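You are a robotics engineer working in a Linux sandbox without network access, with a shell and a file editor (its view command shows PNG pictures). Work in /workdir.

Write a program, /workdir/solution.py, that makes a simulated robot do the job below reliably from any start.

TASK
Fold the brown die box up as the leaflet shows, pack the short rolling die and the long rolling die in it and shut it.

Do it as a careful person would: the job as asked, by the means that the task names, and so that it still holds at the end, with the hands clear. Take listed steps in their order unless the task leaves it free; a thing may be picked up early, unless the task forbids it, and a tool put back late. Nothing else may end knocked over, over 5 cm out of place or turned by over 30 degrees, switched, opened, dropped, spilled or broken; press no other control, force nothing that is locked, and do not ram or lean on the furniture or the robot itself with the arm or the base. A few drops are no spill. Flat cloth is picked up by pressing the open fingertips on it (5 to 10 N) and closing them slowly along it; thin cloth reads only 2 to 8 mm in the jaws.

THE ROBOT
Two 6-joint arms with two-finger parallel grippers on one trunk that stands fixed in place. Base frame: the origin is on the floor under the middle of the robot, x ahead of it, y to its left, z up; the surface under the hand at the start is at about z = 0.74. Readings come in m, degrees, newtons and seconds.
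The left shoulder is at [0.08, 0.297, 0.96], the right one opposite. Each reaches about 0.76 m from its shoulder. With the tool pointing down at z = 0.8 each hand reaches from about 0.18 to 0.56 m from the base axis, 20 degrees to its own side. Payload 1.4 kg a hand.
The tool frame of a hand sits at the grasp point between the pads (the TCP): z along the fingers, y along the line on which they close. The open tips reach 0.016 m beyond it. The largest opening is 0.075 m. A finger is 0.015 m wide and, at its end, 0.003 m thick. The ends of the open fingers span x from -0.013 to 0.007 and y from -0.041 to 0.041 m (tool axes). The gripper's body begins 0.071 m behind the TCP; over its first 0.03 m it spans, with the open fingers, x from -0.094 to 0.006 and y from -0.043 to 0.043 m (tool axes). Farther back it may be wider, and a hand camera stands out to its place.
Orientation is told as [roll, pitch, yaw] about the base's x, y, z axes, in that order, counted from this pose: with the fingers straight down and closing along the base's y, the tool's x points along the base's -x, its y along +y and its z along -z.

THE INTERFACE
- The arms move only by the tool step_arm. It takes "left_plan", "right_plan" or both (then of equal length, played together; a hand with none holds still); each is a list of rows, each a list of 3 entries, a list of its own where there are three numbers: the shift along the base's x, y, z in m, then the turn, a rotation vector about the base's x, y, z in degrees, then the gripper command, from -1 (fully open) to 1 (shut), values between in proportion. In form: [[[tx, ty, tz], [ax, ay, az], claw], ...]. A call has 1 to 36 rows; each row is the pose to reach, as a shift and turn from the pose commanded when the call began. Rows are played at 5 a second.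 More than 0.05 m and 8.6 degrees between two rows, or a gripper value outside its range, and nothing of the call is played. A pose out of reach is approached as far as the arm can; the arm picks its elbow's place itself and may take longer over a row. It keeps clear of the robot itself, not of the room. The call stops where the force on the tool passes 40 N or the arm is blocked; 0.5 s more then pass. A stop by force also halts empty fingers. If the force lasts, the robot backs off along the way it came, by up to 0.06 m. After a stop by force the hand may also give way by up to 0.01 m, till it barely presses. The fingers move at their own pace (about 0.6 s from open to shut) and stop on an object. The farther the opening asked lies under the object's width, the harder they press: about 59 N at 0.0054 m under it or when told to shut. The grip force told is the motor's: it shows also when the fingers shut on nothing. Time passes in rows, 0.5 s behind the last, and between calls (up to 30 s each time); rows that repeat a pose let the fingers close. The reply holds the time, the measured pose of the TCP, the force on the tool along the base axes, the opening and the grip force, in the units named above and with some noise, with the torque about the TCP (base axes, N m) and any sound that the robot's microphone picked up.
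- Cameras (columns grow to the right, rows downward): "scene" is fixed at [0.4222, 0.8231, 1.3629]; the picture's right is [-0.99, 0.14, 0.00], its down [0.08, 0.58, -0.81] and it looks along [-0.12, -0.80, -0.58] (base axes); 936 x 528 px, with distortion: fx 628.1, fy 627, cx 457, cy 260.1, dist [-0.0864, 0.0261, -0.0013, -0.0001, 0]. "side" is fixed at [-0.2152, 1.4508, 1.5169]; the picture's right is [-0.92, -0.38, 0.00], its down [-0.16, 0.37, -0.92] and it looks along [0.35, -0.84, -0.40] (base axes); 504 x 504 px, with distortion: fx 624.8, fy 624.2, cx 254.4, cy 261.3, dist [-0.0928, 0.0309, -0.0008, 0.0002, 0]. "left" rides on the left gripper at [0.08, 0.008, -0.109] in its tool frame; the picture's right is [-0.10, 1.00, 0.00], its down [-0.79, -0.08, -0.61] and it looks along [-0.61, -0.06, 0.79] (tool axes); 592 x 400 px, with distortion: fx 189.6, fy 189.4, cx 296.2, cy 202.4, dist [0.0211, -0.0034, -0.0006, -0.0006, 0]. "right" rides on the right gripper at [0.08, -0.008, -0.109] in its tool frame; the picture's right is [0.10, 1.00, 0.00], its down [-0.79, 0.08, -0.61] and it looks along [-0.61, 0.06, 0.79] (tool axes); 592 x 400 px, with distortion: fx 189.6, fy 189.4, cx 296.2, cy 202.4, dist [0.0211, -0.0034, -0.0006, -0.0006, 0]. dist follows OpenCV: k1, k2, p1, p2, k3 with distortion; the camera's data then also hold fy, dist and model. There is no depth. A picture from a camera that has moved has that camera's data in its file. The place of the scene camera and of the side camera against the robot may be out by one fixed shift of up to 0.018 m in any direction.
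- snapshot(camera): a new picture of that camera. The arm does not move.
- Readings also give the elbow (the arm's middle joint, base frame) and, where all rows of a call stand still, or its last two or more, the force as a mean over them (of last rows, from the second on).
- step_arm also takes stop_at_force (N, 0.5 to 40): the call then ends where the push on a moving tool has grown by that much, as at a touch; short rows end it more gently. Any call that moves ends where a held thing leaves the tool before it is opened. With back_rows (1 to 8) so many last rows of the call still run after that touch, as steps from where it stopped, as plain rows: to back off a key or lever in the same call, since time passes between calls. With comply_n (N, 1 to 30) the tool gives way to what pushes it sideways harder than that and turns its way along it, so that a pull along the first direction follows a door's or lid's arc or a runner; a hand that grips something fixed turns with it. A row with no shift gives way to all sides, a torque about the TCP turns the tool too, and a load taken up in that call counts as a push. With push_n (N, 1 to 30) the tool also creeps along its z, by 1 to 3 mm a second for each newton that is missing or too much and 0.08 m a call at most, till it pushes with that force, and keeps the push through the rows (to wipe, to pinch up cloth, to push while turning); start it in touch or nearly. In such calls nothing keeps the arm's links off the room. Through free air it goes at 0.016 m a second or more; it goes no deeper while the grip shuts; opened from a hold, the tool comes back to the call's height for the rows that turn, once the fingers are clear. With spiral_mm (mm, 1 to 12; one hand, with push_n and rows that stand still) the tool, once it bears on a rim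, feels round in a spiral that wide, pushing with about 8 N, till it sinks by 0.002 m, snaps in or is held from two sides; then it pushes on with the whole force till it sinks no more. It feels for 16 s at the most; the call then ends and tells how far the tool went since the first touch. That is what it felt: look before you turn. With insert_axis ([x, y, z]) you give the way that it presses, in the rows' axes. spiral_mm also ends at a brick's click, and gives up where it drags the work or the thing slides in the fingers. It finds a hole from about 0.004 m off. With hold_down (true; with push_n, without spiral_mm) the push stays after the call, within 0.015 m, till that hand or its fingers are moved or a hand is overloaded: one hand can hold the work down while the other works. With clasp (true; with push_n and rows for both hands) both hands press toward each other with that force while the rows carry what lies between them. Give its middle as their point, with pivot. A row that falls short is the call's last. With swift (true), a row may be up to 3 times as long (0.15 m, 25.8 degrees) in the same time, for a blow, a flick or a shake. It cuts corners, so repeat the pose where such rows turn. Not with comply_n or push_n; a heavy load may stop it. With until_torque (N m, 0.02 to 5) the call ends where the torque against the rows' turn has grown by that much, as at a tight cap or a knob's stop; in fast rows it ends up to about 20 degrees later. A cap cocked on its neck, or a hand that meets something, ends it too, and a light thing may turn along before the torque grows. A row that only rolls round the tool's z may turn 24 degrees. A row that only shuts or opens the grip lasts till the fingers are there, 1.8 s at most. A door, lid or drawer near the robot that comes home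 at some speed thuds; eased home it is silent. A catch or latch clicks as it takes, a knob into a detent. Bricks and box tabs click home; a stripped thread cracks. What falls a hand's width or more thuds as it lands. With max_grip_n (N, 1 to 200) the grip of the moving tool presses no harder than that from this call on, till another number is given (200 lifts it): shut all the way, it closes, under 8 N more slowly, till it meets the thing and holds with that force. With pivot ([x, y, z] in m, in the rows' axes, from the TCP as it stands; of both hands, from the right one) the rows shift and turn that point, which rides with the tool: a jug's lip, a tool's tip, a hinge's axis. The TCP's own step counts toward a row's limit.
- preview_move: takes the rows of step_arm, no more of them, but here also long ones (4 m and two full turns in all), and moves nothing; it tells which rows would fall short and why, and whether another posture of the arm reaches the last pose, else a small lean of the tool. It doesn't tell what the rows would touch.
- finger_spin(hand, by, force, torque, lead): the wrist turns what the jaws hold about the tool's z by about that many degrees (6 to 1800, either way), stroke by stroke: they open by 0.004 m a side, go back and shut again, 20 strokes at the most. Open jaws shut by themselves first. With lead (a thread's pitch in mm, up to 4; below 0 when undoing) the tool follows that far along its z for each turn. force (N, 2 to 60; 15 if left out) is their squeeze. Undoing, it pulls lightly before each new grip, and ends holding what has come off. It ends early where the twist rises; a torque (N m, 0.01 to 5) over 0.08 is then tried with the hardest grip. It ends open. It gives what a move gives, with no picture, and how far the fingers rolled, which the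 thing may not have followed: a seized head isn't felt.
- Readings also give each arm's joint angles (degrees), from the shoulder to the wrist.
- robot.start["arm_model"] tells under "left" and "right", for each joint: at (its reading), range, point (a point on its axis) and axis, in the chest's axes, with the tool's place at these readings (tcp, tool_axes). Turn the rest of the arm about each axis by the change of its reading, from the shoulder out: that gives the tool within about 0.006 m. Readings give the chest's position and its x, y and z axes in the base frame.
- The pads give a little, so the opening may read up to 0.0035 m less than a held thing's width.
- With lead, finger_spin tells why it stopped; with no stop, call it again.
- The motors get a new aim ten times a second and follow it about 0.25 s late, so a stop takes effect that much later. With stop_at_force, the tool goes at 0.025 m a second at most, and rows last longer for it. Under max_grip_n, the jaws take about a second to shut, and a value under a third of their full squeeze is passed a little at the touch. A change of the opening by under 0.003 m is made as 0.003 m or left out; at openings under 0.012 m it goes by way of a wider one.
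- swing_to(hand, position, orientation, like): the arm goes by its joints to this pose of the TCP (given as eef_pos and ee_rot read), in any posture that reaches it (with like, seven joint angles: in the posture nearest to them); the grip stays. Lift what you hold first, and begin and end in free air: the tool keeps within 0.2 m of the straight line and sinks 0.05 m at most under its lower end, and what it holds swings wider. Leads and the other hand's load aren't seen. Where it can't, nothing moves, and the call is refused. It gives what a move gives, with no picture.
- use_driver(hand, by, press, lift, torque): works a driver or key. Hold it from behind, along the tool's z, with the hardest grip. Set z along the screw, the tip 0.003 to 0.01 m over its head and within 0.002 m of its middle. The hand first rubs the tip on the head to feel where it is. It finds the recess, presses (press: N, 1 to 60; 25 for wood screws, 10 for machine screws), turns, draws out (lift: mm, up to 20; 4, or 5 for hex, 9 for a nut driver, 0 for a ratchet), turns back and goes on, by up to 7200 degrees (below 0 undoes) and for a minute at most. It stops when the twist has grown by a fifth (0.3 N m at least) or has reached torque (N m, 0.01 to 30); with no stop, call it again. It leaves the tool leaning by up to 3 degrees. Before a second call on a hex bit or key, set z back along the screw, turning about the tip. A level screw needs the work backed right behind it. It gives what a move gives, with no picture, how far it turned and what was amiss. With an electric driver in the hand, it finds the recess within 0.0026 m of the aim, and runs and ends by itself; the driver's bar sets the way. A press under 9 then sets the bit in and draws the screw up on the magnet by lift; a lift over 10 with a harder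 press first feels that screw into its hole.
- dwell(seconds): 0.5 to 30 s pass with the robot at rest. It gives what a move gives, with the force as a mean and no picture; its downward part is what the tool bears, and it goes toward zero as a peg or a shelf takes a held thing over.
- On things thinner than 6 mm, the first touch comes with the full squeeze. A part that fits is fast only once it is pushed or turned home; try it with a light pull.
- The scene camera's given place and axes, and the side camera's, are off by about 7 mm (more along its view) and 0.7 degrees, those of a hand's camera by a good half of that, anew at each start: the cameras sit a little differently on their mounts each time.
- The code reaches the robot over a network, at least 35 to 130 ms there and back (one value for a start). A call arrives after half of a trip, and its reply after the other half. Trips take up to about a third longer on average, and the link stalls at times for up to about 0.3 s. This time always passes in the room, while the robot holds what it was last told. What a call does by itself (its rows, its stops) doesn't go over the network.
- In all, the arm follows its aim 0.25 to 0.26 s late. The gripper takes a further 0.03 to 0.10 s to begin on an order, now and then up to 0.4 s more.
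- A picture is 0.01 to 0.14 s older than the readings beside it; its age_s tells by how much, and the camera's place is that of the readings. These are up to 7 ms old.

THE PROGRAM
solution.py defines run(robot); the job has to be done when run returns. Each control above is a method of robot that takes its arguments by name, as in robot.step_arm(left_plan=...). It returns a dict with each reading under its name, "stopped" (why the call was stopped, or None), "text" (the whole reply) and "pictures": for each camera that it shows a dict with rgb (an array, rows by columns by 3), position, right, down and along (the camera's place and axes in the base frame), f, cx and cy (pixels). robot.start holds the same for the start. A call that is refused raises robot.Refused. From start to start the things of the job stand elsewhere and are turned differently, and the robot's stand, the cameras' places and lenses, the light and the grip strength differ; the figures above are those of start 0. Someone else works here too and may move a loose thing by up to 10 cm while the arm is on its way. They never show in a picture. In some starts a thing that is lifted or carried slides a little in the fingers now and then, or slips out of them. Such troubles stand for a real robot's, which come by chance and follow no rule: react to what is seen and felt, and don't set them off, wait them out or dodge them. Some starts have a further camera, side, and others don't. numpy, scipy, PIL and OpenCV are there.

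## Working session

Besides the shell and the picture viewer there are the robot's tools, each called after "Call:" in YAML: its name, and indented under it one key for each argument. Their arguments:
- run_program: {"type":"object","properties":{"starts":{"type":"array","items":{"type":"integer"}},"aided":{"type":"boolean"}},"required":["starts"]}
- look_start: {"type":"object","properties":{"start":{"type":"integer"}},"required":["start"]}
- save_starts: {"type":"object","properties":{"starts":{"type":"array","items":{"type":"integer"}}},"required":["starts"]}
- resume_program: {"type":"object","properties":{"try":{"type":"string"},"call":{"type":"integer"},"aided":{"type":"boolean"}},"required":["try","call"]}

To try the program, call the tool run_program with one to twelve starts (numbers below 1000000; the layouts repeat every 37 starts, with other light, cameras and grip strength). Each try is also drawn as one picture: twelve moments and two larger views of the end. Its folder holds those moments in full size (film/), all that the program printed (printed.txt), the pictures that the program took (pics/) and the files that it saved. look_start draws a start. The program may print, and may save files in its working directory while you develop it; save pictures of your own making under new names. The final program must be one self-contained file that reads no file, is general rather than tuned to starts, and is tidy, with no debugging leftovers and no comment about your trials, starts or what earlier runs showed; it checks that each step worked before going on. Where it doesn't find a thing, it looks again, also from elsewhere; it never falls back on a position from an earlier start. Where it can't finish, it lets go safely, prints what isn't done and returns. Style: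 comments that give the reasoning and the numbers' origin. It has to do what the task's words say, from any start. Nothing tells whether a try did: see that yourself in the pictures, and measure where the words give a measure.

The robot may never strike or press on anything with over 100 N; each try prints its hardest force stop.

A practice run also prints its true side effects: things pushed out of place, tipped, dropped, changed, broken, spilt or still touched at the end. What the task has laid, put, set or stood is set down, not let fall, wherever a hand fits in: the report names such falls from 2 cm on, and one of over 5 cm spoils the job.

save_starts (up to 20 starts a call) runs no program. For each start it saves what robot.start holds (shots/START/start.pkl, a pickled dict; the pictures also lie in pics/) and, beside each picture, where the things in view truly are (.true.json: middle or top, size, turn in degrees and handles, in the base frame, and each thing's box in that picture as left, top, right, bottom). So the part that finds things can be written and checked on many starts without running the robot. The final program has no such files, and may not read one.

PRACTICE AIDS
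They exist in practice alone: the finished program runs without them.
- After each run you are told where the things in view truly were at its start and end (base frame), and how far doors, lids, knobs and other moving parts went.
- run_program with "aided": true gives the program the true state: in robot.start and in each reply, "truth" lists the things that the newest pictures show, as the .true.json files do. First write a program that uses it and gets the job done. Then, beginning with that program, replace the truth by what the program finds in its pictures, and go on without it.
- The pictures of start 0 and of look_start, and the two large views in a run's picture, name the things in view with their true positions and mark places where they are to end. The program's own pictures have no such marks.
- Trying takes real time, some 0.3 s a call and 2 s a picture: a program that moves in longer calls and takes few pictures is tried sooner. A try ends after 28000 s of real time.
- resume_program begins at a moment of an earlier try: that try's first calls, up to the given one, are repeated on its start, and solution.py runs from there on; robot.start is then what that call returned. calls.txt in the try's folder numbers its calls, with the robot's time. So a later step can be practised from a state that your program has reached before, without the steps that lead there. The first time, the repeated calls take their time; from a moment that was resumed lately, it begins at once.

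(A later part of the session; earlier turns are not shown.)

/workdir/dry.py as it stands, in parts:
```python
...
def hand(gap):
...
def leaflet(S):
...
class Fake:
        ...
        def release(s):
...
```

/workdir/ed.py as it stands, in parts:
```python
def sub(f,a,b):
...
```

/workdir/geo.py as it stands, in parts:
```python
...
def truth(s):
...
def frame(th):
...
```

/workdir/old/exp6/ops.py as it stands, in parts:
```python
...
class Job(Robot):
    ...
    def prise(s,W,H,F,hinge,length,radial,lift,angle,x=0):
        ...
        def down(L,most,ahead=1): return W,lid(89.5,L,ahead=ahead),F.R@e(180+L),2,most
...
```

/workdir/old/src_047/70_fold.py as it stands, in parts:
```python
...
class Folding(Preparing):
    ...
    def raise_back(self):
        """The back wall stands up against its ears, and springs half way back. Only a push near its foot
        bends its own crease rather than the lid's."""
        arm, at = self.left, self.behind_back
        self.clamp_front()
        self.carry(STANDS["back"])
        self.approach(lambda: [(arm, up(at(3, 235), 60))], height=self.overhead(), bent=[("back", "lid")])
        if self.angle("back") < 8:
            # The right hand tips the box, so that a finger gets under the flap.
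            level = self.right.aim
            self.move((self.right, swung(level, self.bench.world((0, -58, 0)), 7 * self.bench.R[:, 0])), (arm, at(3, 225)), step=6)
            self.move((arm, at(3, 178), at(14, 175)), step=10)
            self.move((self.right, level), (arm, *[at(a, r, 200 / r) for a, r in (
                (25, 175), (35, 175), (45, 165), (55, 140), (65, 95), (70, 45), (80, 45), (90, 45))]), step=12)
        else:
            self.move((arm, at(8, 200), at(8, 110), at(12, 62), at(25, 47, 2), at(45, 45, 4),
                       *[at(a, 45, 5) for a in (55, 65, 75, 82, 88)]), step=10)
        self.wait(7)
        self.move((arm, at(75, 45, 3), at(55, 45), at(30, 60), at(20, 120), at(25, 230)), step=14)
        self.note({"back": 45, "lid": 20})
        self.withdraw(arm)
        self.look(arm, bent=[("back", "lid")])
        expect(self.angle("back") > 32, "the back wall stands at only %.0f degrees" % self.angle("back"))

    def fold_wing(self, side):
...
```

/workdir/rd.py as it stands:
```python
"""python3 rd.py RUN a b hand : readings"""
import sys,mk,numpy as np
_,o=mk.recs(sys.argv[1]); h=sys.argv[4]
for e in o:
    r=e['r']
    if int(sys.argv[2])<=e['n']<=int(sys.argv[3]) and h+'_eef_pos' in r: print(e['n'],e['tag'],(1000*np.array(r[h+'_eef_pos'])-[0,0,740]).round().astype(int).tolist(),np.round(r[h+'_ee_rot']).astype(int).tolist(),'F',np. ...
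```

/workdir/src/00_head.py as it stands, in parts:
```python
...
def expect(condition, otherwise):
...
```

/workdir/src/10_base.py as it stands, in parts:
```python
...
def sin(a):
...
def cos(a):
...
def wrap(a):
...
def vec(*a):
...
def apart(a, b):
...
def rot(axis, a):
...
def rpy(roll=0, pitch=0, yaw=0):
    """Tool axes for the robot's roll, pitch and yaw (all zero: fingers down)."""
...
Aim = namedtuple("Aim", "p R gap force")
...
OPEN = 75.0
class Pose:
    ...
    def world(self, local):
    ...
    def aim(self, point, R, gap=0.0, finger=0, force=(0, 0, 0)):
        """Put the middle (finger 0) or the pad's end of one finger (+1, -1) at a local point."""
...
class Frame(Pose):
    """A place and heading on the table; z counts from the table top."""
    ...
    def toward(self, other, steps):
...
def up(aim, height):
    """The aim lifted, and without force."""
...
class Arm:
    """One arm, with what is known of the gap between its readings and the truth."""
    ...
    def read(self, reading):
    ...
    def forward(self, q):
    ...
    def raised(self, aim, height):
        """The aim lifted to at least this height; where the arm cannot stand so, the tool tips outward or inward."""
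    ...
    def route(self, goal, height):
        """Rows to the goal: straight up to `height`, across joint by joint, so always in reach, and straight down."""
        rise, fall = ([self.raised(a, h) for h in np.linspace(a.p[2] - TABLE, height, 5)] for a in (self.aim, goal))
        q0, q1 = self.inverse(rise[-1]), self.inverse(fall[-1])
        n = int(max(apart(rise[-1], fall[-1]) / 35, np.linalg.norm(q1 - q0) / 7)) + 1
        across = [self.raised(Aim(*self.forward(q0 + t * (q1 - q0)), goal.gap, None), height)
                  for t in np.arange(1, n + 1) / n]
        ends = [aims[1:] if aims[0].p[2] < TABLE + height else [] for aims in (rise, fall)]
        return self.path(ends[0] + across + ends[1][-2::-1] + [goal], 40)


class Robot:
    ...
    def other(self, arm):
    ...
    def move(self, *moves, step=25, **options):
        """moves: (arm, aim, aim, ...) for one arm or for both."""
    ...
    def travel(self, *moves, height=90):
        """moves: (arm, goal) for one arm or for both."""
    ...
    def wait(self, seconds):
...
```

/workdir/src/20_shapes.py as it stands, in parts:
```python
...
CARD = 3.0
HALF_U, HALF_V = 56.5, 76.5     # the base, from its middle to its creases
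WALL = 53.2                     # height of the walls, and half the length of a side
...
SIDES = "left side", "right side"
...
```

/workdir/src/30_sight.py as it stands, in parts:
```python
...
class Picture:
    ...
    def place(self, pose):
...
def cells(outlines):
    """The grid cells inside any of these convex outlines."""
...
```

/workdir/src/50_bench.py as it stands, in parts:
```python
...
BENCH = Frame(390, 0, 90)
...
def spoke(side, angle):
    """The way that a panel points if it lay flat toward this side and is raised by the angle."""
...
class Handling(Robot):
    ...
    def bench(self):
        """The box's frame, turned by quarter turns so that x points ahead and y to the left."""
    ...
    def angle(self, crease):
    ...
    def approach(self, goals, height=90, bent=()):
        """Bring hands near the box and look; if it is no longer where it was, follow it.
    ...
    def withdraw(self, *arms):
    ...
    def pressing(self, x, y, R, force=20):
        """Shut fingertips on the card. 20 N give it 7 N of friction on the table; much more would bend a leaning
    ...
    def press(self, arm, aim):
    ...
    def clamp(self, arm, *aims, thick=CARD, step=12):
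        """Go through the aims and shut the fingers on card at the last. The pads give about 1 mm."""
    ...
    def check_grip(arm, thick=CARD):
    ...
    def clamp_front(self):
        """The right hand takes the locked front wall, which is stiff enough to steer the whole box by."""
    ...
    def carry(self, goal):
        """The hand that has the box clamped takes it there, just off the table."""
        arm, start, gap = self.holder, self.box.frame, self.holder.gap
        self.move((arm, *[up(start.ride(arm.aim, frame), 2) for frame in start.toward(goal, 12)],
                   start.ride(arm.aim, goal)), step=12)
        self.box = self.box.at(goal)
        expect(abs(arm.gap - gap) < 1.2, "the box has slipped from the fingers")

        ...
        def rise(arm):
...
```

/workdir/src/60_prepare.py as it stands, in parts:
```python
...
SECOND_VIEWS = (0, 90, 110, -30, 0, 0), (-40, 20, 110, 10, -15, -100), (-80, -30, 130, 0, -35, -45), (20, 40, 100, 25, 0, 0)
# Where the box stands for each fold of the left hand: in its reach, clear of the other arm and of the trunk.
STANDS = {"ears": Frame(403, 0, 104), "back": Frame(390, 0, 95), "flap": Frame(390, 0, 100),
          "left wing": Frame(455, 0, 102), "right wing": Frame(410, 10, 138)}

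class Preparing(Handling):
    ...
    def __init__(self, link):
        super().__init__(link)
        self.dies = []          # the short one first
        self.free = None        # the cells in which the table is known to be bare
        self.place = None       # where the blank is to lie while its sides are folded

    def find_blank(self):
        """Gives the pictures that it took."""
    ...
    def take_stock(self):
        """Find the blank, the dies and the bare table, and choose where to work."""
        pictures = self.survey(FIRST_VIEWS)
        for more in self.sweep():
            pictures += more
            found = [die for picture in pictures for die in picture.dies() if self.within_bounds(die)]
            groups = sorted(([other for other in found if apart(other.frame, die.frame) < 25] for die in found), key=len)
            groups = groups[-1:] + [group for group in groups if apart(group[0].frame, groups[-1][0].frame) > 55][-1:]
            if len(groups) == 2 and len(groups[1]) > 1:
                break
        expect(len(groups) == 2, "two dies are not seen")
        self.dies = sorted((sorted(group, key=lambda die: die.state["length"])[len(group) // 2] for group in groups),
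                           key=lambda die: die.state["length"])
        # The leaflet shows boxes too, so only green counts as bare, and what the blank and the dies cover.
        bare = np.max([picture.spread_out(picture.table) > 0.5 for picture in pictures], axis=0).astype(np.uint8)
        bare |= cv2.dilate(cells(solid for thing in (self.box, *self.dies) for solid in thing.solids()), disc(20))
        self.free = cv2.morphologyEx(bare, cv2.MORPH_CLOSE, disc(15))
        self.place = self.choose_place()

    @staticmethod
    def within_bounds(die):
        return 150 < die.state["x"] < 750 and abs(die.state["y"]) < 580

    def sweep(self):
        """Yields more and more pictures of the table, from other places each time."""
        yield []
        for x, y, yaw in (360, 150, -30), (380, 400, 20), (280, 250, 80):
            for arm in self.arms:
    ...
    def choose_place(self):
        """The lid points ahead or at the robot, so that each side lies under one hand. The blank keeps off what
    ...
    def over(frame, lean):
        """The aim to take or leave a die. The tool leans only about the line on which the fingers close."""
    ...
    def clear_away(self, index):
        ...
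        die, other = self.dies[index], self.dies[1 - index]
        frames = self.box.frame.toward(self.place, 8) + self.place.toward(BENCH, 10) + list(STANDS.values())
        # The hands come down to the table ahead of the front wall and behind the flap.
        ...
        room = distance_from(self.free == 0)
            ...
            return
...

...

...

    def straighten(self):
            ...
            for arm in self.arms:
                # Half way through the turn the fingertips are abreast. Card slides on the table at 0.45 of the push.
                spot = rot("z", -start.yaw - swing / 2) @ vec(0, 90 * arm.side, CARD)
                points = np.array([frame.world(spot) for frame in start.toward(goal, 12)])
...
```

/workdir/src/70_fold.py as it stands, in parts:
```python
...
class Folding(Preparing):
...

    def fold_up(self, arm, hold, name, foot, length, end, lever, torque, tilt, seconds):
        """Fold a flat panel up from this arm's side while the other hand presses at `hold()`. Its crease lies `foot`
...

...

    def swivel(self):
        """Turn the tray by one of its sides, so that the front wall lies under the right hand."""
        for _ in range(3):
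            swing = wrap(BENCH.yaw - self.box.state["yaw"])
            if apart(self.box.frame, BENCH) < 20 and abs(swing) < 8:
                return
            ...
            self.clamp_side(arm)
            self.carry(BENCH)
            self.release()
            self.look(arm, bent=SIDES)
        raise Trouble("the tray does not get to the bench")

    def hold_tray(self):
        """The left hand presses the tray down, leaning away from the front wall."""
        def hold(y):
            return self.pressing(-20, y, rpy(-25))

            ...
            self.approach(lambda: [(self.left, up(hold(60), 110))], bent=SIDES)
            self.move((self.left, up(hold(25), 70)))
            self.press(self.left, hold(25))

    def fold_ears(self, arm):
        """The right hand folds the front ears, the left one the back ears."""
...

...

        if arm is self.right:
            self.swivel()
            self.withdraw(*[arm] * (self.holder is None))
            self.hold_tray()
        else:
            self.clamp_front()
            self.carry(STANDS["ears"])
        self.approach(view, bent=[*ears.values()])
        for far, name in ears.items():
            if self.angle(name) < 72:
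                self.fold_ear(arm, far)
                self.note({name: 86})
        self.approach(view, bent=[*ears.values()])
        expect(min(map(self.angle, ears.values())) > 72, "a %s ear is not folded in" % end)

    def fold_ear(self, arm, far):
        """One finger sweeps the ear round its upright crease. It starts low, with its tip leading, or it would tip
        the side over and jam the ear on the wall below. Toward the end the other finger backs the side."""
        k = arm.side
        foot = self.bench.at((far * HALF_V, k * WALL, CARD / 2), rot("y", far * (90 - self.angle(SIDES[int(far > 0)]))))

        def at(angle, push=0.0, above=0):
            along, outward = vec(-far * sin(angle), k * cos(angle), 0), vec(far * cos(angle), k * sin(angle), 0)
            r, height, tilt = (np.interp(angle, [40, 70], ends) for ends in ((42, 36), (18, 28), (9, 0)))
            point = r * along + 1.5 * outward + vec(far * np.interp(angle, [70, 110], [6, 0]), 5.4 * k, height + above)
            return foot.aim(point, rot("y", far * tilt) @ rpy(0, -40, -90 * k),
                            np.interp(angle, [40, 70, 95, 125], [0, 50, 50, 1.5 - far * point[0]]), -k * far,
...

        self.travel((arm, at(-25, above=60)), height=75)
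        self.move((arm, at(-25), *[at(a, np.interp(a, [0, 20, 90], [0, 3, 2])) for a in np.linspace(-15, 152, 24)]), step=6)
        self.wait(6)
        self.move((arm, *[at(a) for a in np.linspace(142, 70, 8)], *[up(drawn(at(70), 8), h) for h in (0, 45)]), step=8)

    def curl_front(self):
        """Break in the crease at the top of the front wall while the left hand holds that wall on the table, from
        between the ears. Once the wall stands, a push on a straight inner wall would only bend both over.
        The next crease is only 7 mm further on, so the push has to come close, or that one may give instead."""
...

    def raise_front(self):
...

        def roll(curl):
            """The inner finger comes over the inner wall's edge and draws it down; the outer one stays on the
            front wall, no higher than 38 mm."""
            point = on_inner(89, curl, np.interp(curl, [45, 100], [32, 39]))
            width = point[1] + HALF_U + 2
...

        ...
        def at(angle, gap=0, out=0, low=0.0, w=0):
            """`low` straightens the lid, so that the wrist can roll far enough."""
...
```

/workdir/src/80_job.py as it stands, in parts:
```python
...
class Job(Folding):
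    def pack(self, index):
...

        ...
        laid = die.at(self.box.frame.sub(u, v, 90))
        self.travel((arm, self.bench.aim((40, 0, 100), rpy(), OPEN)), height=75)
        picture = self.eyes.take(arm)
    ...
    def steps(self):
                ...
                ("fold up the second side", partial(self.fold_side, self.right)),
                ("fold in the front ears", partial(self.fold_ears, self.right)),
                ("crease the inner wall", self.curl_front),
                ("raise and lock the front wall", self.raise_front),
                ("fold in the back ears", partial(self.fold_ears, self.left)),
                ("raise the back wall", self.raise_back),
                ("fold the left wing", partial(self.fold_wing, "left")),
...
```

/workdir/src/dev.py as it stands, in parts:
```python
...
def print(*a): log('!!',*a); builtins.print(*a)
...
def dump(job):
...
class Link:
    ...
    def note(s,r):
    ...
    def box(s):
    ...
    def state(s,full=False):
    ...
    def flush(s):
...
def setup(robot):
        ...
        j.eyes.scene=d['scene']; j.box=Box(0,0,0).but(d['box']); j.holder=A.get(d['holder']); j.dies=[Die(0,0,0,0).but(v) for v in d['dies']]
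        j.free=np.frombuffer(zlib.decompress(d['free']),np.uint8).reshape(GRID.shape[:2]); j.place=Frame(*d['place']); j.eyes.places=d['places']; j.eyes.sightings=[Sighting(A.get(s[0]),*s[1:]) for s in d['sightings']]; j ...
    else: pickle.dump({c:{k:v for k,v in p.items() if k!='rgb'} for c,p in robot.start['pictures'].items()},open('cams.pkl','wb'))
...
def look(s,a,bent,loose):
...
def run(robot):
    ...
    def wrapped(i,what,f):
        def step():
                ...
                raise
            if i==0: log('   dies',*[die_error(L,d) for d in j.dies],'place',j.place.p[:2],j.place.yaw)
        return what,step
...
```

```bash
cd /workdir && python3 clr.py 051_start21 70 | head -5; python3 rd.py 051_start21 45 46 left; python3 rd.py 051_start21 45 46 right; python3 dry.py 21 v | tr '|' '\n' | grep "^ 3 " | head -5; grep -h "would meet" runs/0[3-5]*/log.txt | grep -o "^[0-9]* [a-z_]*:[0-9]*\|would meet the [a-z' ]*" | paste - - | sort | uniq -c | sort -rn | head; python3 dry.py a $(seq 0 36) | tr '|' '\n' | grep -E "^[0-9]+ T|^ [0-5] |^ 1[5-8] " | tr '\n' ' ' | sed -E 's/ ([0-9]+ T[0-9]+)/\n\1/g; s/ce \[//' | cut -c1-220
```

```text
45 travel:2 19 motor body [385. -28. 913.] [384. -92. 889.] [-45.  47.  89.  66.  -3. -44.] [ 30.  24. 121.  27.   9.  32.]
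46 free:8 21 motor body [391. -31. 923.] [384. -92. 889.] [-45.  47.  86.  69.  -3. -44.] [ 30.  24. 121.  27.   9.  32.]
47 rise:1 21 motor body [391. -31. 923.] [384. -92. 889.] [-45.  47.  86.  69.  -3. -44.] [ 30.  24. 121.  27.   9.  32.]
57 travel:2 20 motor body [386. -28. 912.] [384. -93. 890.] [-45.  47.  89.  67.  -3. -44.] [ 30.  24. 121.  27.   9.  31.]
58 free:8 23 motor body [392. -30. 925.] [384. -93. 890.] [-45.  47.  86.  70.  -3. -44.] [ 30.  24. 121.  27.   9.  31.]
45 travel:2 [248, 53, 58] [13, 18, 1] F [0, 1, 2] g0.0 42N
46 free:8 [254, 51, 68] [14, 18, 1] F [0, 0, -1] g0.0 42N
45 travel:2 [308, -102, 56] [12, -2, -2] F [0, -1, 3] g0.0 39N
46 free:8 [308, -102, 56] [12, -2, -2] F [0, 0, 2] g0.0 39N
 3 travel:2 c49 BODY m17 L109 
 3 travel:2 c31 motor/motor@12 m18 L127 
 3 straighten:20 c14 BODY m30 L120 
 3 straighten:20 c74 BODY m41 L149 
 3 travel:2 c81 BODY m17 L123 
      1 would meet the robot's body	would meet the robot's body
      1 81 travel:2	would meet the other arm
      1 71 rise:1	would meet the other arm
      1 70 free:8	would meet the other arm
      1 69 travel:2	would meet the other arm
      1 59 rise:1	would meet the other arm
      1 58 free:8	would meet the other arm
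      1 57 travel:2	would meet the other arm
      1 47 rise:1	would meet the other arm
      1 46 free:8	would meet the other arm
0 T800 395.0, 40.0] 0 
1 T804 ce [395.0, 40.0] 0 
2 T815 ce [395.0, 40.0] 0 
3 T787 ce [395.0, 40.0] 0 
4 T808 ce [395.0, 40.0] 0   2 travel:2 c18 BODY   2 travel:2 c16 BODY   2 clamp:3 c15 BODY 
5 T803 ce [395.0, 40.0] 180 
6 T814 ce [395.0, 40.0] 0 
7 T788 ce [395.0, 40.0] 180 
8 T812 ce [395.0, 40.0] 0   1 travel:2 c17 BODY   1 travel:2 c14 BODY   1 clamp:3 c14 BODY   3 straighten:20 c14 BODY 
9 T815 ce [395.0, 40.0] 0   1 travel:2 c29 BODY   1 clamp:3 c19 BODY 
10 T796 ce [395.0, 40.0] 0 
11 T831 ce [395.0, 40.0] 0 
12 T806 ce [395.0, 40.0] 0 
13 T801 ce [395.0, 40.0] 180 
14 T787 ce [395.0, 40.0] 0   1 clamp:3 c20 BODY   3 straighten:20 c16 BODY   16 clamp:3 c19 BODY   16 travel:2 m1
15 T801 ce [395.0, 40.0] 0 
16 T802 ce [395.0, 40.0] 0 
17 T805 ce [380.0, 40.0] 0   2 clamp:3 c27 BODY 
18 T789 ce [395.0, 40.0] 180 
19 T767 ce [395.0, 40.0] 180 
20 T790 ce [395.0, 40.0] 0 
21 T817 ce [380.0, 40.0] 0   2 travel:2 L9   2 travel:2 c18 BODY L-16   2 lay:3 c19 BODY   2 lay:4 c19 BODY   2 lay:5 c19 BODY   3 straighten:20 c16 BODY 
22 T789 ce [395.0, 40.0] 0   16 travel:2 m1
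23 T790 ce [395.0, 40.0] 0 
24 T780 ce [395.0, 40.0] 180 
25 T800 ce [395.0, 40.0] 180 
26 T802 ce [395.0, 40.0] 180 
27 T808 ce [395.0, 40.0] 0   1 travel:2 c24 BODY   1 lay:3 c25 BODY   1 lay:4 c25 BODY   1 lay:5 c25 BODY 
28 T803 ce [395.0, 40.0] 0 
29 T805 ce [395.0, 40.0] 0 
30 T806 ce [395.0, 40.0] 0 
31 T810 ce [395.0, 40.0] 180   1 travel:2 c-5 BODY   1 travel:2 c-8 BODY   1 clamp:3 c-7 BODY   1 pick:25 c20 BODY   3 straighten:20 c19 BODY 
32 T809 ce [395.0, 40.0] 0   2 travel:2 c29 BODY   2 travel:2 c28 BODY   2 clamp:3 c28 BODY 
33 T804 ce [380.0, 40.0] 0 
34 T812 ce [395.0, 40.0] 0 
35 T782 ce [395.0, 40.0] 180 
36 T804 ce [395.0, 40.0] 0  
```

```bash
cd /workdir && cat > t2.py <<'E'
from geo import truth,frame
import numpy as np
for s in range(37):
    th=truth(s); c,a=frame(th); a=np.degrees(a)
    print(s,(c*1000).round().astype(int).tolist(),int(round(a)),[(np.array(t['centre'][:2])*1000).round().astype(int).tolist() for n,t in th.items() if 'rolling' in n],end=' | ' if s%2==0 else '\n')
E
python3 t2.py; echo; cat src/40_eyes.py | head -50; cat ed.py
```

```text
0 [365, 113] 36 [[380, 362], [387, -211]] | 1 [426, 63] 7 [[319, 271], [503, -161]]
2 [383, -35] 18 [[318, 147], [467, -251]] | 3 [458, 133] 47 [[306, 316], [295, -331]]
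4 [367, -43] -27 [[282, 232], [250, -248]] | 5 [402, -12] -114 [[330, 218], [344, -310]]
6 [493, 129] 53 [[630, 411], [581, -168]] | 7 [375, 32] -105 [[380, 254], [515, -336]]
8 [288, 5] -37 [[249, 253], [370, -251]] | 9 [496, 68] 33 [[251, 85], [301, -196]]
10 [472, -58] -13 [[382, 154], [562, -303]] | 11 [486, -64] 59 [[372, 192], [601, -209]]
12 [465, -78] -30 [[382, 107], [502, -313]] | 13 [464, 46] 177 [[330, 235], [480, -147]]
14 [314, -137] 38 [[250, 110], [270, -358]] | 15 [395, 83] 4 [[390, 341], [332, -185]]
16 [420, 25] 20 [[386, 296], [434, -210]] | 17 [417, 73] 1 [[523, 260], [256, -208]]
18 [457, -92] 112 [[527, 174], [488, -364]] | 19 [470, 120] 264 [[541, 401], [577, -237]]
20 [469, -79] -19 [[556, 139], [566, -327]] | 21 [288, -21] 40 [[281, 254], [536, -45]]
22 [362, -63] 4 [[464, 232], [285, -327]] | 23 [440, -24] 74 [[401, 247], [634, -219]]
24 [524, 133] 182 [[400, 424], [391, -162]] | 25 [410, -1] 205 [[496, 314], [352, -277]]
26 [399, 59] 196 [[455, 310], [297, -251]] | 27 [461, -6] 6 [[633, 183], [457, -307]]
28 [470, 61] 6 [[606, 418], [576, -157]] | 29 [478, 135] -9 [[418, 341], [340, -191]]
30 [418, 135] 76 [[292, 312], [464, -184]] | 31 [363, 276] 93 [[205, 410], [330, -37]]
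32 [405, -54] 72 [[283, 232], [245, -245]] | 33 [354, 157] 8 [[464, 402], [536, -195]]
34 [447, 30] 21 [[465, 269], [490, -237]] | 35 [398, -16] 196 [[451, 183], [424, -394]]
36 [436, 47] 10 [[457, 256], [464, -294]] | 
# ---------------------------------------------------------------------- eyes

Sighting = namedtuple("Sighting", "arm q pose weight place")


class Eyes:
    """Takes pictures, and uses the flat blank as a target to learn how the arms and cameras truly sit."""

    def __init__(self, robot):
        self.robot = robot
        self.scene = np.zeros(6)    # the scene camera's error
        self.told = Picture(robot.link.start["pictures"]["scene"])
        self.told = self.told.p, self.told.C
        self.sightings = []         # camera poses in the blank's frame
        self.places = []            # where the blank lay for them: x, y, yaw

    def take(self, arm=None):
        """A picture from this arm's camera, else from the scene camera."""
        name = arm.name if arm else "scene"
        picture = Picture(self.robot.link.snapshot(camera=name)["pictures"][name])
        if arm:
            R = picture.C @ arm.mount[1].T
            picture.arm, picture.q = arm, arm.settled(joints(arm.side, picture.p - R @ arm.mount[0], R))
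            arm.nudge = np.zeros(3)
            arm.renew()
        picture.place(self.pose(arm, picture.q))
        return picture

    def pose(self, arm, q):
        return arm.camera(q) if arm else displaced(self.told, self.scene)

    def sight(self, picture, blank):
        """Note the camera's pose against the flat blank; False if the blank is not clearly seen."""
        arm = picture.arm
        error = picture.tip_error() if arm and arm.gap > OPEN - 1 else None
        if error is not None:
            arm.tip_errors.append(error)
        seen = search([picture], blank, blank.state["yaw"] + np.arange(-8, 9, 4), 70)
        result = fit([picture], seen, {}, (15, 4), (16, 10, 6, 4, 3, 2, 2))
        if result.points < 90 or result.strays > 0.18 * result.points:
            return False
        frame = seen.frame
        back = np.kron(np.eye(2), frame.R)
        self.sightings.append(Sighting(arm, picture.q, (frame.local(picture.p), frame.R.T @ picture.C),
                                       back.T @ result.weight @ back, len(self.places) - 1))
        return True

    def calibrate(self):
        """Find the joint zeros, shifts and skews that explain all sightings; gives the blank's last place."""
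        arms = self.robot.arms
def sub(f,a,b):
    import glob
    f=glob.glob('/workdir/src/%s*'%f)[0]; s=open(f).read(); assert s.count(a)==1,(f,a,s.count(a)); open(f,'w').write(s.replace(a,b))
```

```bash
cd /workdir && cp -r src old/src_051 && cat > e.py <<'E'
from ed import sub
# routes
sub('10','''        """Rows to the goal: straight up to `height`, across joint by joint, so always in reach, and straight down."""''',
'''        """Rows to the goal: straight up to `height`, across joint by joint, so always in reach, and straight down.
        The arm draws in early and stretches late, lest it sweep what stands on the table out there."""''')
sub('10','''        n = int(max(apart(rise[-1], fall[-1]) / 35, np.linalg.norm(q1 - q0) / 7)) + 1
        across = [self.raised(Aim(*self.forward(q0 + t * (q1 - q0)), goal.gap, None), height)
                  for t in np.arange(1, n + 1) / n]''',
'''        n = int(max(apart(rise[-1], fall[-1]) / 35, np.linalg.norm(q1 - q0) / 7)) + 1
        r0, r1 = (np.linalg.norm((aims[-1].p - self.base)[:2]) for aims in (rise, fall))
        early = np.clip((r0 - r1) / 200, -1, 1) * vec(-1, 1, 1, 1, 0, 0)
        across = [self.raised(Aim(*self.forward(q0 + (t + early * t * (1 - t)) * (q1 - q0)), goal.gap, None), height)
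                  for t in np.arange(1, n + 1) / n]''')
# straighten
sub('60','''                # Half way through the turn the fingertips are abreast. Card slides on the table at 0.45 of the push.
                spot = rot("z", -start.yaw - swing / 2) @ vec(0, 90 * arm.side, CARD)''',
'''                # Half way through the turn the fingertips are abreast; near the trunk they keep to the far part
                # of the card. Card slides on the table at 0.45 of the push.
                spot = rot("z", -start.yaw - swing / 2) @ vec(np.clip(370 - start.p[0], 0, 55), 90 * arm.side, CARD)''')
sub('60','''# Where the box stands for each fold of the left hand: in its reach, clear of the other arm and of the trunk.
STANDS = {"ears": Frame(403, 0, 104), "back": Frame(390, 0, 95), "flap": Frame(390, 0, 100),
          "left wing": Frame(455, 0, 102), "right wing": Frame(410, 10, 138)}''',
'''# Where the box stands for each fold: in the hand's reach, clear of the other arm, the trunk and the leaflet.
STANDS = {"front": Frame(390, 10, 76), "ears": Frame(403, 0, 104), "back": Frame(390, 0, 95),
          "left wing": Frame(455, 0, 102), "right wing": Frame(410, 10, 138), "flap": Frame(390, 0, 100)}''')
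sub('80','''        self.travel((arm, self.bench.aim((40, 0, 100), rpy(), OPEN)), height=75)''',
'''        self.travel((arm, arm.raised(self.bench.aim((30, 0, 100), rpy(), OPEN), 0)), height=75)''')
sub('50','''            self.withdraw(arm)

        for arm in sorted''','''            self.withdraw(arm)
            self.move((arm, arm.aim), max_grip_n=200)

        for arm in sorted''')
s=open('src/70_fold.py').read()
a,b=s.index('    def fold_up('),s.index('    def swivel(')
s=s[:a]+'''    def prise(self, arm, hold, name, foot, length, end):
        """Get a flat panel off the table from this arm's side while the other hand presses at `hold()`. Its crease
        lies `foot` from the middle of the base; it is lifted to the angle `end` and comes to rest at some 20 degrees."""
        k, holder, r = arm.side, self.other(arm), length - 1

        def edge(angle, r, inward=0.0, lift=0.0, gap=32):
            """The outer finger's pad against the cut edge."""
            return self.bench.aim(vec(0, k * foot, 0) + r * spoke(k, angle), rpy(-12 * k), gap, k,
                                  lift * spoke(k, angle + 90) - inward * spoke(k, angle))

        self.approach(lambda: [(holder, up(hold(), 80)), (arm, up(edge(0, r + 40, gap=OPEN), 80))], bent=[name])
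        self.press(holder, hold())
        held = holder.aim
        # The holding hand takes up what friction on the table may not.
        braced = held._replace(force=held.force + self.bench.R @ vec(0, 4.5 * k, 0))
        for _ in range(4):
            if self.angle(name) > 12:
                return
            # No finger gets under card that lies flat. But a pad that is pressed against the edge with 10 N lifts
            # it by friction. The tip first feels for the table, so that it meets the edge at its full height.
            # If the edge slips off, it stays raised a little, and that gives the next go a better hold.
            self.move((arm, up(edge(0, r + 13), 20)))
            self.move((arm, edge(0, r + 12), edge(0, r + 12, 1, -4), edge(0, r, 3.5, -3), edge(0, r, 10, -2)),
                      (holder, braced), step=4)
            self.move((arm, *[edge(a, r, np.interp(a, [25, 52], [10, 5.3]), min(4, 0.21 * a))
                              for a in np.linspace(0, end, 14)[1:]]), step=8)
            self.wait(4)
            self.move((arm, edge(34, r, 2), up(edge(0, r + 13), 30), up(edge(0, r + 17, gap=0), 33)),
                      (holder, held), step=6)
            self.note({name: 22})
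            self.look(arm, bent=[name])
        expect(self.angle(name) > 12, "the card does not come off the table")

    def fold_side(self, arm):
        """A side stops at 142 degrees, where its ears meet the front and back walls, and springs back to 83."""
        k, name = arm.side, SIDES[int(arm.side * cos(self.box.state["yaw"]) < 0)]

        def behind(angle, share=0.0, r=43):
            """Shut fingertips on the outer face, with a share of the 3.5 N that bend the crease from there."""
            point = vec(0, k * (HALF_V + 4 * sin(angle)), CARD / 2 - 2 * cos(angle)) + r * spoke(k, angle)
            return self.bench.aim(point, rpy(-k * np.interp(angle, [30, 90], [40, 25])),
                                  force=3.5 * share * spoke(k, angle + 90))

        self.prise(arm, lambda: self.pressing(0, -30 * k, rpy(25 * k)), name, HALF_V, WALL, 45)
        self.move((arm, up(behind(4, r=68), 25)))
        self.move((arm, behind(4, r=66), behind(5), *[behind(a, (a - 8) / 32) for a in np.linspace(8, 40, 5)],
                   *[behind(a, 1) for a in range(46, 149, 6)]), step=6)
        self.wait(8)
        self.move((arm, *[behind(a, np.interp(a, [89, 148], [0, 0.85])) for a in np.linspace(143, 67, 8)],
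                   up(behind(59, r=63), 40)), step=8)
        self.note({name: 83})
        self.release()
        self.look(*self.arms, bent=[name])
        expect(self.angle(name) > 72, "it springs back to %.0f degrees" % self.angle(name))

'''+s[b:]
a,b=s.index('    def curl_front('),s.index('        def roll(curl):')
s=s[:a]+'''    def prise_front(self):
        """The left hand holds the front wall down from between the ears, so that it is the inner wall that rises."""
        self.swivel()
        self.withdraw(self.right)
        self.release()
        self.prise(self.right, lambda: self.pressing(0, -HALF_U - 18, rpy(0, -43, -90), 15), "top", HALF_U + WALL, 56, 52)
        self.release()

    def on_front(self, front, curl, r):
        """A point of the card that far beyond the front wall's top crease, with the wall raised and that crease bent."""
        return vec(-5, -HALF_U, CARD / 2) + WALL * spoke(-1, front) + r * spoke(-1, front + curl)

    def outer_pad(self, point, tilt, gap, force=(0, 0, 0)):
        return self.bench.aim(point, rpy(tilt), gap, -1, force)

    def curl_front(self):
        """Break in the crease at the top of the front wall; once the wall stands, a push on a straight inner wall
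        would only bend both over. The next crease, 7 mm further on, may be the weaker one, so the fingers splint it:
        their tips reach 5 mm across it. Then they lift the wall far enough to stay off the table."""
        arm, front, curl = self.right, self.angle("front"), self.angle("top")
        start = max(front, 25)

        def below(front, curl, r, off, lift=0.0):
            """The open fingers astride the card, with the outer one so far from it."""
            return self.outer_pad(self.on_front(front, curl, r) + off * spoke(-1, front + curl - 90),
                                  90 - max(front + curl, 36), np.interp(r, [0, 40], [20, 45]), lift * spoke(-1, front + 90))

        def splint(front, curl, lift=0.0, gap=0):
            return self.bench.aim(self.on_front(front, curl, 1.8), rpy(90 - front - curl), gap,
                                  force=lift * spoke(-1, front + 90))

        self.move((arm, below(front, curl, 75, 12)))
        self.move((arm, below(front, curl, 40, 10), below(start, curl / 2, 15, 1.5, 3), below(start, curl / 2, 1.8, 1.5, 4)), step=6)
        self.clamp(arm, splint(start, curl / 2, 4, 8), step=4)
        self.move((arm, *[splint(np.interp(a, [30, 90], [start, 0]), a, np.interp(a, [30, 90], [0, -6]))
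                          for a in np.linspace(curl / 2 + 15, 116, 14)]), step=6)
        self.wait(7)
        self.check_grip(arm)
        self.move((arm, splint(0, 95, -2), splint(0, 70), *[splint(a, 70 - 0.2 * a, 4) for a in np.linspace(8, 54, 7)]), step=6)
        self.wait(4)
        self.move((arm, splint(42, 62, 1), splint(32, 66), splint(32, 66, gap=16), below(32, 66, 25, 10)), step=8)

    def raise_front(self):
        """Raise the front wall against the ears, roll the inner wall over them and pinch its tabs into their slots."""
        arm, foot, outer_pad = self.right, self.on_front(0, 0, -WALL), self.outer_pad

        def on_inner(curl, r):
            """A point on the inner wall's outer face, with the two creases above it bent by so much together.
            The first of them takes most of that."""
            return self.on_front(89, min(0.85 * curl, 90), 6.8) + r * spoke(-1, 89 + curl) + CARD / 2 * spoke(-1, curl)

        self.swivel()
        self.approach(lambda: [(arm, outer_pad(foot + vec(0, -110, 110), 20, OPEN))], height=110, bent=[("front", "top")])
        self.hold_tray()
        if self.angle("front") < 20 or self.angle("top") < 45:
            self.curl_front()
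        self.move((arm, outer_pad(foot + 75 * spoke(-1, 38), 20, 50), outer_pad(foot + 75 * spoke(-1, 14), 40, 45),
                   *[outer_pad(foot + 44 * spoke(-1, a) + 2 * spoke(-1, a - 90), np.interp(a, [60, 87], [40, 56]),
                               np.interp(a, [20, 50], [40, 73]), np.interp(a, [20, 45], [0, 4]) * spoke(-1, a + 90))
                     for a in np.linspace(16, 87, 12)]), step=6)

'''+s[b:]
s=s.replace('on_inner(89, curl, np','on_inner(curl, np')
s=s.replace('''        for _ in range(3):
            swing = wrap(BENCH.yaw - self.box.state["yaw"])
            if apart(self.box.frame, BENCH) < 20 and abs(swing) < 8:''','''        goal = STANDS["front"]
        for _ in range(3):
            swing = wrap(goal.yaw - self.box.state["yaw"])
            if apart(self.box.frame, goal) < 20 and abs(swing) < 8:''').replace('self.carry(BENCH)','self.carry(goal)')
s=s.replace('''            return self.pressing(-20, y, rpy(-25))''','''            return self.pressing(HX, y, HR, HF)''').replace('hold(25)','hold(HY)')
open('src/70_fold.py','w').write(s)
sub('80','("crease the inner wall", self.curl_front)','("lift the inner wall", self.prise_front)')
E
python3 e.py && cat > x.py <<'E'
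import os
HX,HY,HR,HF=-20,35,rpy(-30,-15),18
exec(os.environ.get('X',''))
E
python3 mk.py 051_start11 6 last=9 x.py && for X in 'pass' 'STANDS["front"]=Frame(385,20,72)' 'STANDS["front"]=Frame(395,30,68)' 'STANDS["front"]=Frame(400,0,68)'; do echo "$X"; X="$X" python3 dry.py a 17 21; done
```

```text
/workdir/runs/051_start11 call 126 fold_up:50 snapshot
pass
17 T276 6 travel:2 c11 BODY | 6 fold_ear:15 c5 BODY | 7 travel:2 c25 finger/finger@23 | 7 prise:24 c16 finger/finger@13 | 7 prise:27 c26 finger/finger@0 | 8 curl_front:19 c11 body/motor@19 | 8 curl_front:23 c9 motor/motor@22 | 8 raise_front:31 c21 body/body@19 | 8 raise_front:46 c24 body/body@1 | 9 release:4 c28 body/motor@9 | 9 fold_ear:15 c17 finger/body@35 | 9 fold_ear:15 c14 finger/body@0 | 9 fold_ear:17 c19 finger/body@0 | 9 fold_ear:15 c20 finger/body@35 | 9 fold_ear:15 c20 finger/body@0 | 9 fold_ear:17 c28 finger/body@0
21 T276 6 travel:2 L5 | 6 fold_ear:15 L-5 | 6 travel:2 c11 BODY | 6 fold_ear:15 c5 BODY | 7 travel:2 c25 finger/finger@23 | 7 prise:24 c16 finger/finger@13 | 7 prise:27 c26 finger/finger@0 | 8 curl_front:19 c11 body/motor@19 | 8 curl_front:23 c9 motor/motor@22 | 8 raise_front:31 c21 body/body@19 | 8 raise_front:46 c24 body/body@1 | 9 release:4 c28 body/motor@9 | 9 fold_ear:15 c17 finger/body@35 | 9 fold_ear:15 c14 finger/body@0 | 9 fold_ear:17 c19 finger/body@0 | 9 fold_ear:15 c20 finger/body@35 | 9 fold_ear:15 c20 finger/body@0 | 9 fold_ear:17 c28 finger/body@0
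STANDS["front"]=Frame(385,20,72)
17 T274 6 travel:2 c-5 BODY | 6 fold_ear:15 c-6 BODY | 7 travel:2 c26 finger/finger@24 | 7 prise:24 c15 finger/finger@13 | 7 prise:27 c25 finger/finger@0 | 8 curl_front:16 c23 BODY | 8 curl_front:19 c4 body/motor@19 | 8 curl_front:23 c7 motor/motor@22 | 8 raise_front:31 c21 body/body@19 | 8 raise_front:46 c24 body/body@1 | 9 release:4 c24 body/motor@11 | 9 fold_ear:15 c17 finger/body@35 | 9 fold_ear:15 c14 finger/body@0 | 9 fold_ear:17 c19 finger/body@0 | 9 fold_ear:15 c20 finger/body@35 | 9 fold_ear:15 c20 finger/body@0 | 9 fold_ear:17 c28 finger/body@0
21 T274 6 fold_ear:15 L16 | 6 travel:2 c-5 BODY | 6 fold_ear:15 c-6 BODY | 7 travel:2 c26 finger/finger@24 | 7 prise:24 c15 finger/finger@13 | 7 prise:27 c25 finger/finger@0 | 8 curl_front:16 c23 BODY | 8 curl_front:19 c4 body/motor@19 | 8 curl_front:23 c7 motor/motor@22 | 8 raise_front:31 c21 body/body@19 | 8 raise_front:46 c24 body/body@1 | 9 release:4 c24 body/motor@11 | 9 fold_ear:15 c17 finger/body@35 | 9 fold_ear:15 c14 finger/body@0 | 9 fold_ear:17 c19 finger/body@0 | 9 fold_ear:15 c20 finger/body@35 | 9 fold_ear:15 c20 finger/body@0 | 9 fold_ear:17 c28 finger/body@0
STANDS["front"]=Frame(395,30,68)
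17 T274 6 travel:2 c-7 BODY | 6 fold_ear:15 c-5 BODY | 7 travel:2 c26 finger/finger@24 | 7 prise:24 c15 finger/finger@13 | 7 prise:27 c24 finger/finger@0 | 8 curl_front:16 c18 BODY | 8 curl_front:17 c28 BODY | 8 curl_front:19 c-1 body/motor@19 | 8 curl_front:23 c9 motor/motor@22 m0 | 8 raise_front:31 c21 body/body@19 | 8 raise_front:46 c23 body/body@1 | 9 release:4 c21 body/motor@11 | 9 fold_ear:15 c17 finger/body@35 | 9 fold_ear:15 c14 finger/body@0 | 9 fold_ear:17 c19 finger/body@0 | 9 fold_ear:15 c20 finger/body@35 | 9 fold_ear:15 c20 finger/body@0 | 9 fold_ear:17 c28 finger/body@0
21 T274 6 travel:2 c-7 BODY | 6 fold_ear:15 c-5 BODY | 7 travel:2 c26 finger/finger@24 | 7 prise:24 c15 finger/finger@13 | 7 prise:27 c24 finger/finger@0 | 8 curl_front:16 c18 BODY | 8 curl_front:17 c28 BODY | 8 curl_front:19 c-1 body/motor@19 | 8 curl_front:23 c9 motor/motor@22 m0 | 8 raise_front:31 c21 body/body@19 | 8 raise_front:46 c23 body/body@1 | 9 release:4 c21 body/motor@11 | 9 fold_ear:15 c17 finger/body@35 | 9 fold_ear:15 c14 finger/body@0 | 9 fold_ear:17 c19 finger/body@0 | 9 fold_ear:15 c20 finger/body@35 | 9 fold_ear:15 c20 finger/body@0 | 9 fold_ear:17 c28 finger/body@0
STANDS["front"]=Frame(400,0,68)
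17 T274 6 travel:2 c-3 BODY | 6 fold_ear:15 c0 BODY | 7 travel:2 c25 finger/finger@24 | 7 prise:24 c15 finger/finger@13 | 7 prise:27 c24 finger/finger@0 | 8 curl_front:16 c22 BODY | 8 curl_front:19 c2 body/motor@19 | 8 curl_front:23 c7 motor/motor@22 | 8 raise_front:31 c20 body/body@19 | 8 raise_front:42 c29 body/body@0 | 8 raise_front:42 c29 body/body@0 | 8 raise_front:42 c29 body/body@0 | 8 raise_front:46 c22 body/body@1 | 9 release:4 c23 body/motor@11 | 9 fold_ear:15 c17 finger/body@35 | 9 fold_ear:15 c14 finger/body@0 | 9 fold_ear:17 c19 finger/body@0 | 9 fold_ear:15 c20 finger/body@35 | 9 fold_ear:15 c20 finger/body@0 | 9 fold_ear:17 c28 finger/body@0
21 T274 6 fold_ear:15 L9 | 6 travel:2 c-3 BODY | 6 fold_ear:15 c0 BODY | 7 travel:2 c25 finger/finger@24 | 7 prise:24 c15 finger/finger@13 | 7 prise:27 c24 finger/finger@0 | 8 curl_front:16 c22 BODY | 8 curl_front:19 c2 body/motor@19 | 8 curl_front:23 c7 motor/motor@22 | 8 raise_front:31 c20 body/body@19 | 8 raise_front:42 c29 body/body@0 | 8 raise_front:42 c29 body/body@0 | 8 raise_front:42 c29 body/body@0 | 8 raise_front:46 c22 body/body@1 | 9 release:4 c23 body/motor@11 | 9 fold_ear:15 c17 finger/body@35 | 9 fold_ear:15 c14 finger/body@0 | 9 fold_ear:17 c19 finger/body@0 | 9 fold_ear:15 c20 finger/body@35 | 9 fold_ear:15 c20 finger/body@0 | 9 fold_ear:17 c28 finger/body@0
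```

```bash
cd /workdir && cat > e.py <<'E'
from ed import sub
sub('60','''STANDS = {"front": Frame(390, 10, 76), "ears": Frame(403, 0, 104), "back": Frame(390, 0, 95),
          "left wing": Frame(455, 0, 102), "right wing": Frame(410, 10, 138), "flap": Frame(390, 0, 100)}''',
'''STANDS = {"ears": Frame(403, 0, 104), "back": Frame(390, 0, 95), "flap": Frame(390, 0, 100),
          "left wing": Frame(455, 0, 102), "right wing": Frame(410, 10, 138)}''')
sub('60','''# Where the box stands for each fold: in the hand's reach, clear of the other arm, the trunk and the leaflet.''',
'''# Where the box stands for each fold of the left hand: in its reach, clear of the other arm and of the trunk.''')
sub('60','''        self.place = None       # where the blank is to lie while its sides are folded
''','''        self.place = None       # where the blank is to lie while its sides are folded
        self.stand = None       # where the tray is to stand while its front is folded
''')
sub('60','''        self.place = self.choose_place()
''','''        self.place, self.stand = self.choose_place(), self.choose_stand()
''')
sub('60','''    @staticmethod
    def over(frame, lean):''','''    def choose_stand(self):
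        """At the front's far corner the right wrist sticks out over the table by 210 mm. If something stands
        there, the tray comes nearer than the bench, as long as the table bears its base."""
        def cost(stand):
            wrist = cells([stand.world([(u, v, 0) for u in (-260, -110) for v in (0, -210)])])
            base = cells([stand.world([(u, v, 0) for u in (-HALF_U, HALF_U) for v in (0, HALF_V)])])
            return (wrist > self.free).sum() + 10 * (base > self.free).sum() + apart(stand, BENCH)

        return min((BENCH.sub(0, nearer, 0) for nearer in (0, 30, 50)), key=cost)

    @staticmethod
    def over(frame, lean):''')
sub('60','''self.place.toward(BENCH, 10) + list(STANDS.values())''','''self.place.toward(BENCH, 10) + [self.stand, *STANDS.values()]''')
s=open('src/70_fold.py').read()
s=s.replace('''    def swivel(self):
        """Turn the tray by one of its sides, so that the front wall lies under the right hand."""
        goal = STANDS["front"]
''','''    def swivel(self, goal):
        """Take the tray by one of its sides to where its front wall lies under the right hand."""
''').replace('self.swivel()','self.swivel(self.stand)').replace('goal) < 20 and abs(swing)','goal) < 15 and abs(swing)').replace('the tray does not get to the bench','the tray does not get to its stand')
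a,b=s.index('    def fold_ears('),s.index('        def at(angle, push=0.0, above=0):')
s=s[:a]+'''    def fold_ear(self, arm, far):
        """The right hand folds the front ears, the left one the back ears; far is 1 for the far one, else -1.
        One finger sweeps the ear round its upright crease. It starts low, with its tip leading, or it would tip
        the side over and jam the ear on the wall below. Toward the end the other finger backs the side."""
        k, side = arm.side, "right" if far > 0 else "left"
        name = side + (" front ear" if arm is self.right else " back ear")

        def view():
            return [(arm, self.bench.aim((0, 90 * k, 120), rpy(0, -30, -90 * k), OPEN))]

'''+s[b:]
s=s.replace('''        self.travel((arm, at(-25, above=60)), height=75)
''','''        if arm is self.right:
            self.swivel(self.stand if far > 0 else BENCH)
            self.withdraw(*[arm] * (self.holder is None))
            self.hold_tray()
        else:
            self.clamp_front()
            self.carry(STANDS["ears"])
        self.approach(view, bent=[name])
        if self.angle(name) > 72:
            return
        foot = self.bench.at((far * HALF_V, k * WALL, CARD / 2), rot("y", far * (90 - self.angle(side + " side"))))
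        self.travel((arm, at(-25, above=60)), height=75)
''').replace('''for h in (0, 45)]), step=8)
''','''for h in (0, 45)]), step=8)
        self.note({name: 86})
        self.approach(view, bent=[name])
        expect(self.angle(name) > 72, "the %s stands at only %.0f degrees" % (name, self.angle(name)))
''')
open('src/70_fold.py','w').write(s)
sub('80','''                ("fold in the front ears", partial(self.fold_ears, self.right)),
''','''                ("fold in the near front ear", partial(self.fold_ear, self.right, -1)),
                ("fold in the far front ear", partial(self.fold_ear, self.right, 1)),
''')
sub('80','''                ("fold in the back ears", partial(self.fold_ears, self.left)),
''','''                ("fold in the far back ear", partial(self.fold_ear, self.left, 1)),
                ("fold in the near back ear", partial(self.fold_ear, self.left, -1)),
''')
sub('50','''        arm, start, gap = self.holder, self.box.frame, self.holder.gap
''','''        arm, start, gap = self.holder, self.box.frame, self.holder.gap
        if apart(start, goal) < 8 and abs(wrap(goal.yaw - start.yaw)) < 3:
            return
''')
sub('dev',"j.place=Frame(*d['place']);","j.place=Frame(*d['place']); j.stand=j.choose_stand();")
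sub('dev',"'place',j.place.p[:2],j.place.yaw)","'place',j.place.p[:2],j.place.yaw,j.stand.p[0])")
E
python3 e.py && cat > x.py <<'E'
import os
HX,HY,HR,HF=-20,35,rpy(-30,-15),18
exec(os.environ.get('X',''))
_lead=Arm.lead; AIMS=[]
def lead(s,aim):
    j=JOB[0]
    if s is j.right and j.holder is j.left and j.left.aim.force[2]<-17 and j.box.state['yaw']%180>45: pickle.dump((tuple(aim),j.box.frame.p),OUT); OUT.flush()
    return _lead(s,aim)
Arm.lead=lead; JOB=[]; OUT=open('/tmp/aims.pkl','wb'); _setup=setup
def setup(r): o=_setup(r); JOB.append(o[1]); return o
E
python3 mk.py last=10 x.py && python3 dry.py a 21 && cp /tmp/aims.pkl /tmp/aims21.pkl && python3 mk.py last=0 x.py && python3 dry.py $(seq 0 36) | awk '{printf "%s:%s ",$1,$NF}'
```

```text
21 T536 2 travel:2 c18 BODY | 2 lay:3 c19 BODY | 2 lay:4 c19 BODY | 2 lay:5 c19 BODY | 3 straighten:21 c27 BODY | 6 fold_ear:30 c28 BODY | 7 hold_tray:7 c22 BODY | 7 press:1 c10 BODY | 7 travel:2 c10 BODY | 7 travel:2 c10 BODY L1 | 7 fold_ear:30 c10 BODY L-6 | 7 fold_ear:30 c10 BODY | 7 fold_ear:32 c10 BODY | 7 travel:2 c10 BODY | 8 travel:2 c10 BODY | 8 release:4 c5 BODY | 8 travel:2 c19 BODY | 8 prise:24 c26 finger/finger@13 | 9 hold_tray:7 c22 BODY | 9 press:1 c10 BODY | 9 curl_front:16 c10 BODY | 9 curl_front:17 c10 BODY | 9 clamp:3 c10 BODY | 9 curl_front:19 c10 BODY | 9 curl_front:23 c10 BODY | 9 curl_front:25 c10 BODY | 9 raise_front:14 c10 BODY | 9 raise_front:31 c10 BODY | 9 raise_front:34 c10 BODY | 9 raise_front:37 c10 BODY | 9 raise_front:42 c10 BODY | 9 raise_front:43 c10 BODY | 9 raise_front:44 c10 BODY | 9 raise_front:45 c10 BODY | 9 raise_front:42 c10 BODY | 9 raise_front:43 c10 BODY | 9 raise_front:44 c10 BODY | 9 raise_front:45 c10 BODY | 9 raise_front:42 c10 BODY | 9 raise_front:43 c10 BODY | 9 raise_front:44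 c10 BODY | 9 raise_front:45 c10 BODY | 9 raise_front:46 c10 BODY | 10 travel:2 c10 BODY | 10 clamp:3 c10 BODY | 10 clamp_front:8 c10 BODY | 10 release:4 c5 BODY | 10 travel:2 c19 BODY | 10 carry:5 c19 BODY | 10 fold_ear:30 c25 finger/body@35 | 10 fold_ear:30 c23 finger/body@0 | 10 fold_ear:32 c26 finger/body@0
0:390.0 1:390.0 2:390.0 3:340.0 4:390.0 5:390.0 6:390.0 7:390.0 8:360.0 9:390.0 10:390.0 11:390.0 12:390.0 13:390.0 14:390.0 15:390.0 16:390.0 17:360.0 18:390.0 19:390.0 20:390.0 21:340.0 22:390.0 23:390.0 24:390.0 25:390.0 26:390.0 27:390.0 28:390.0 29:390.0 30:390.0 31:390.0 32:390.0 33:390.0 34:390.0 35:390.0 36:390.0 
```

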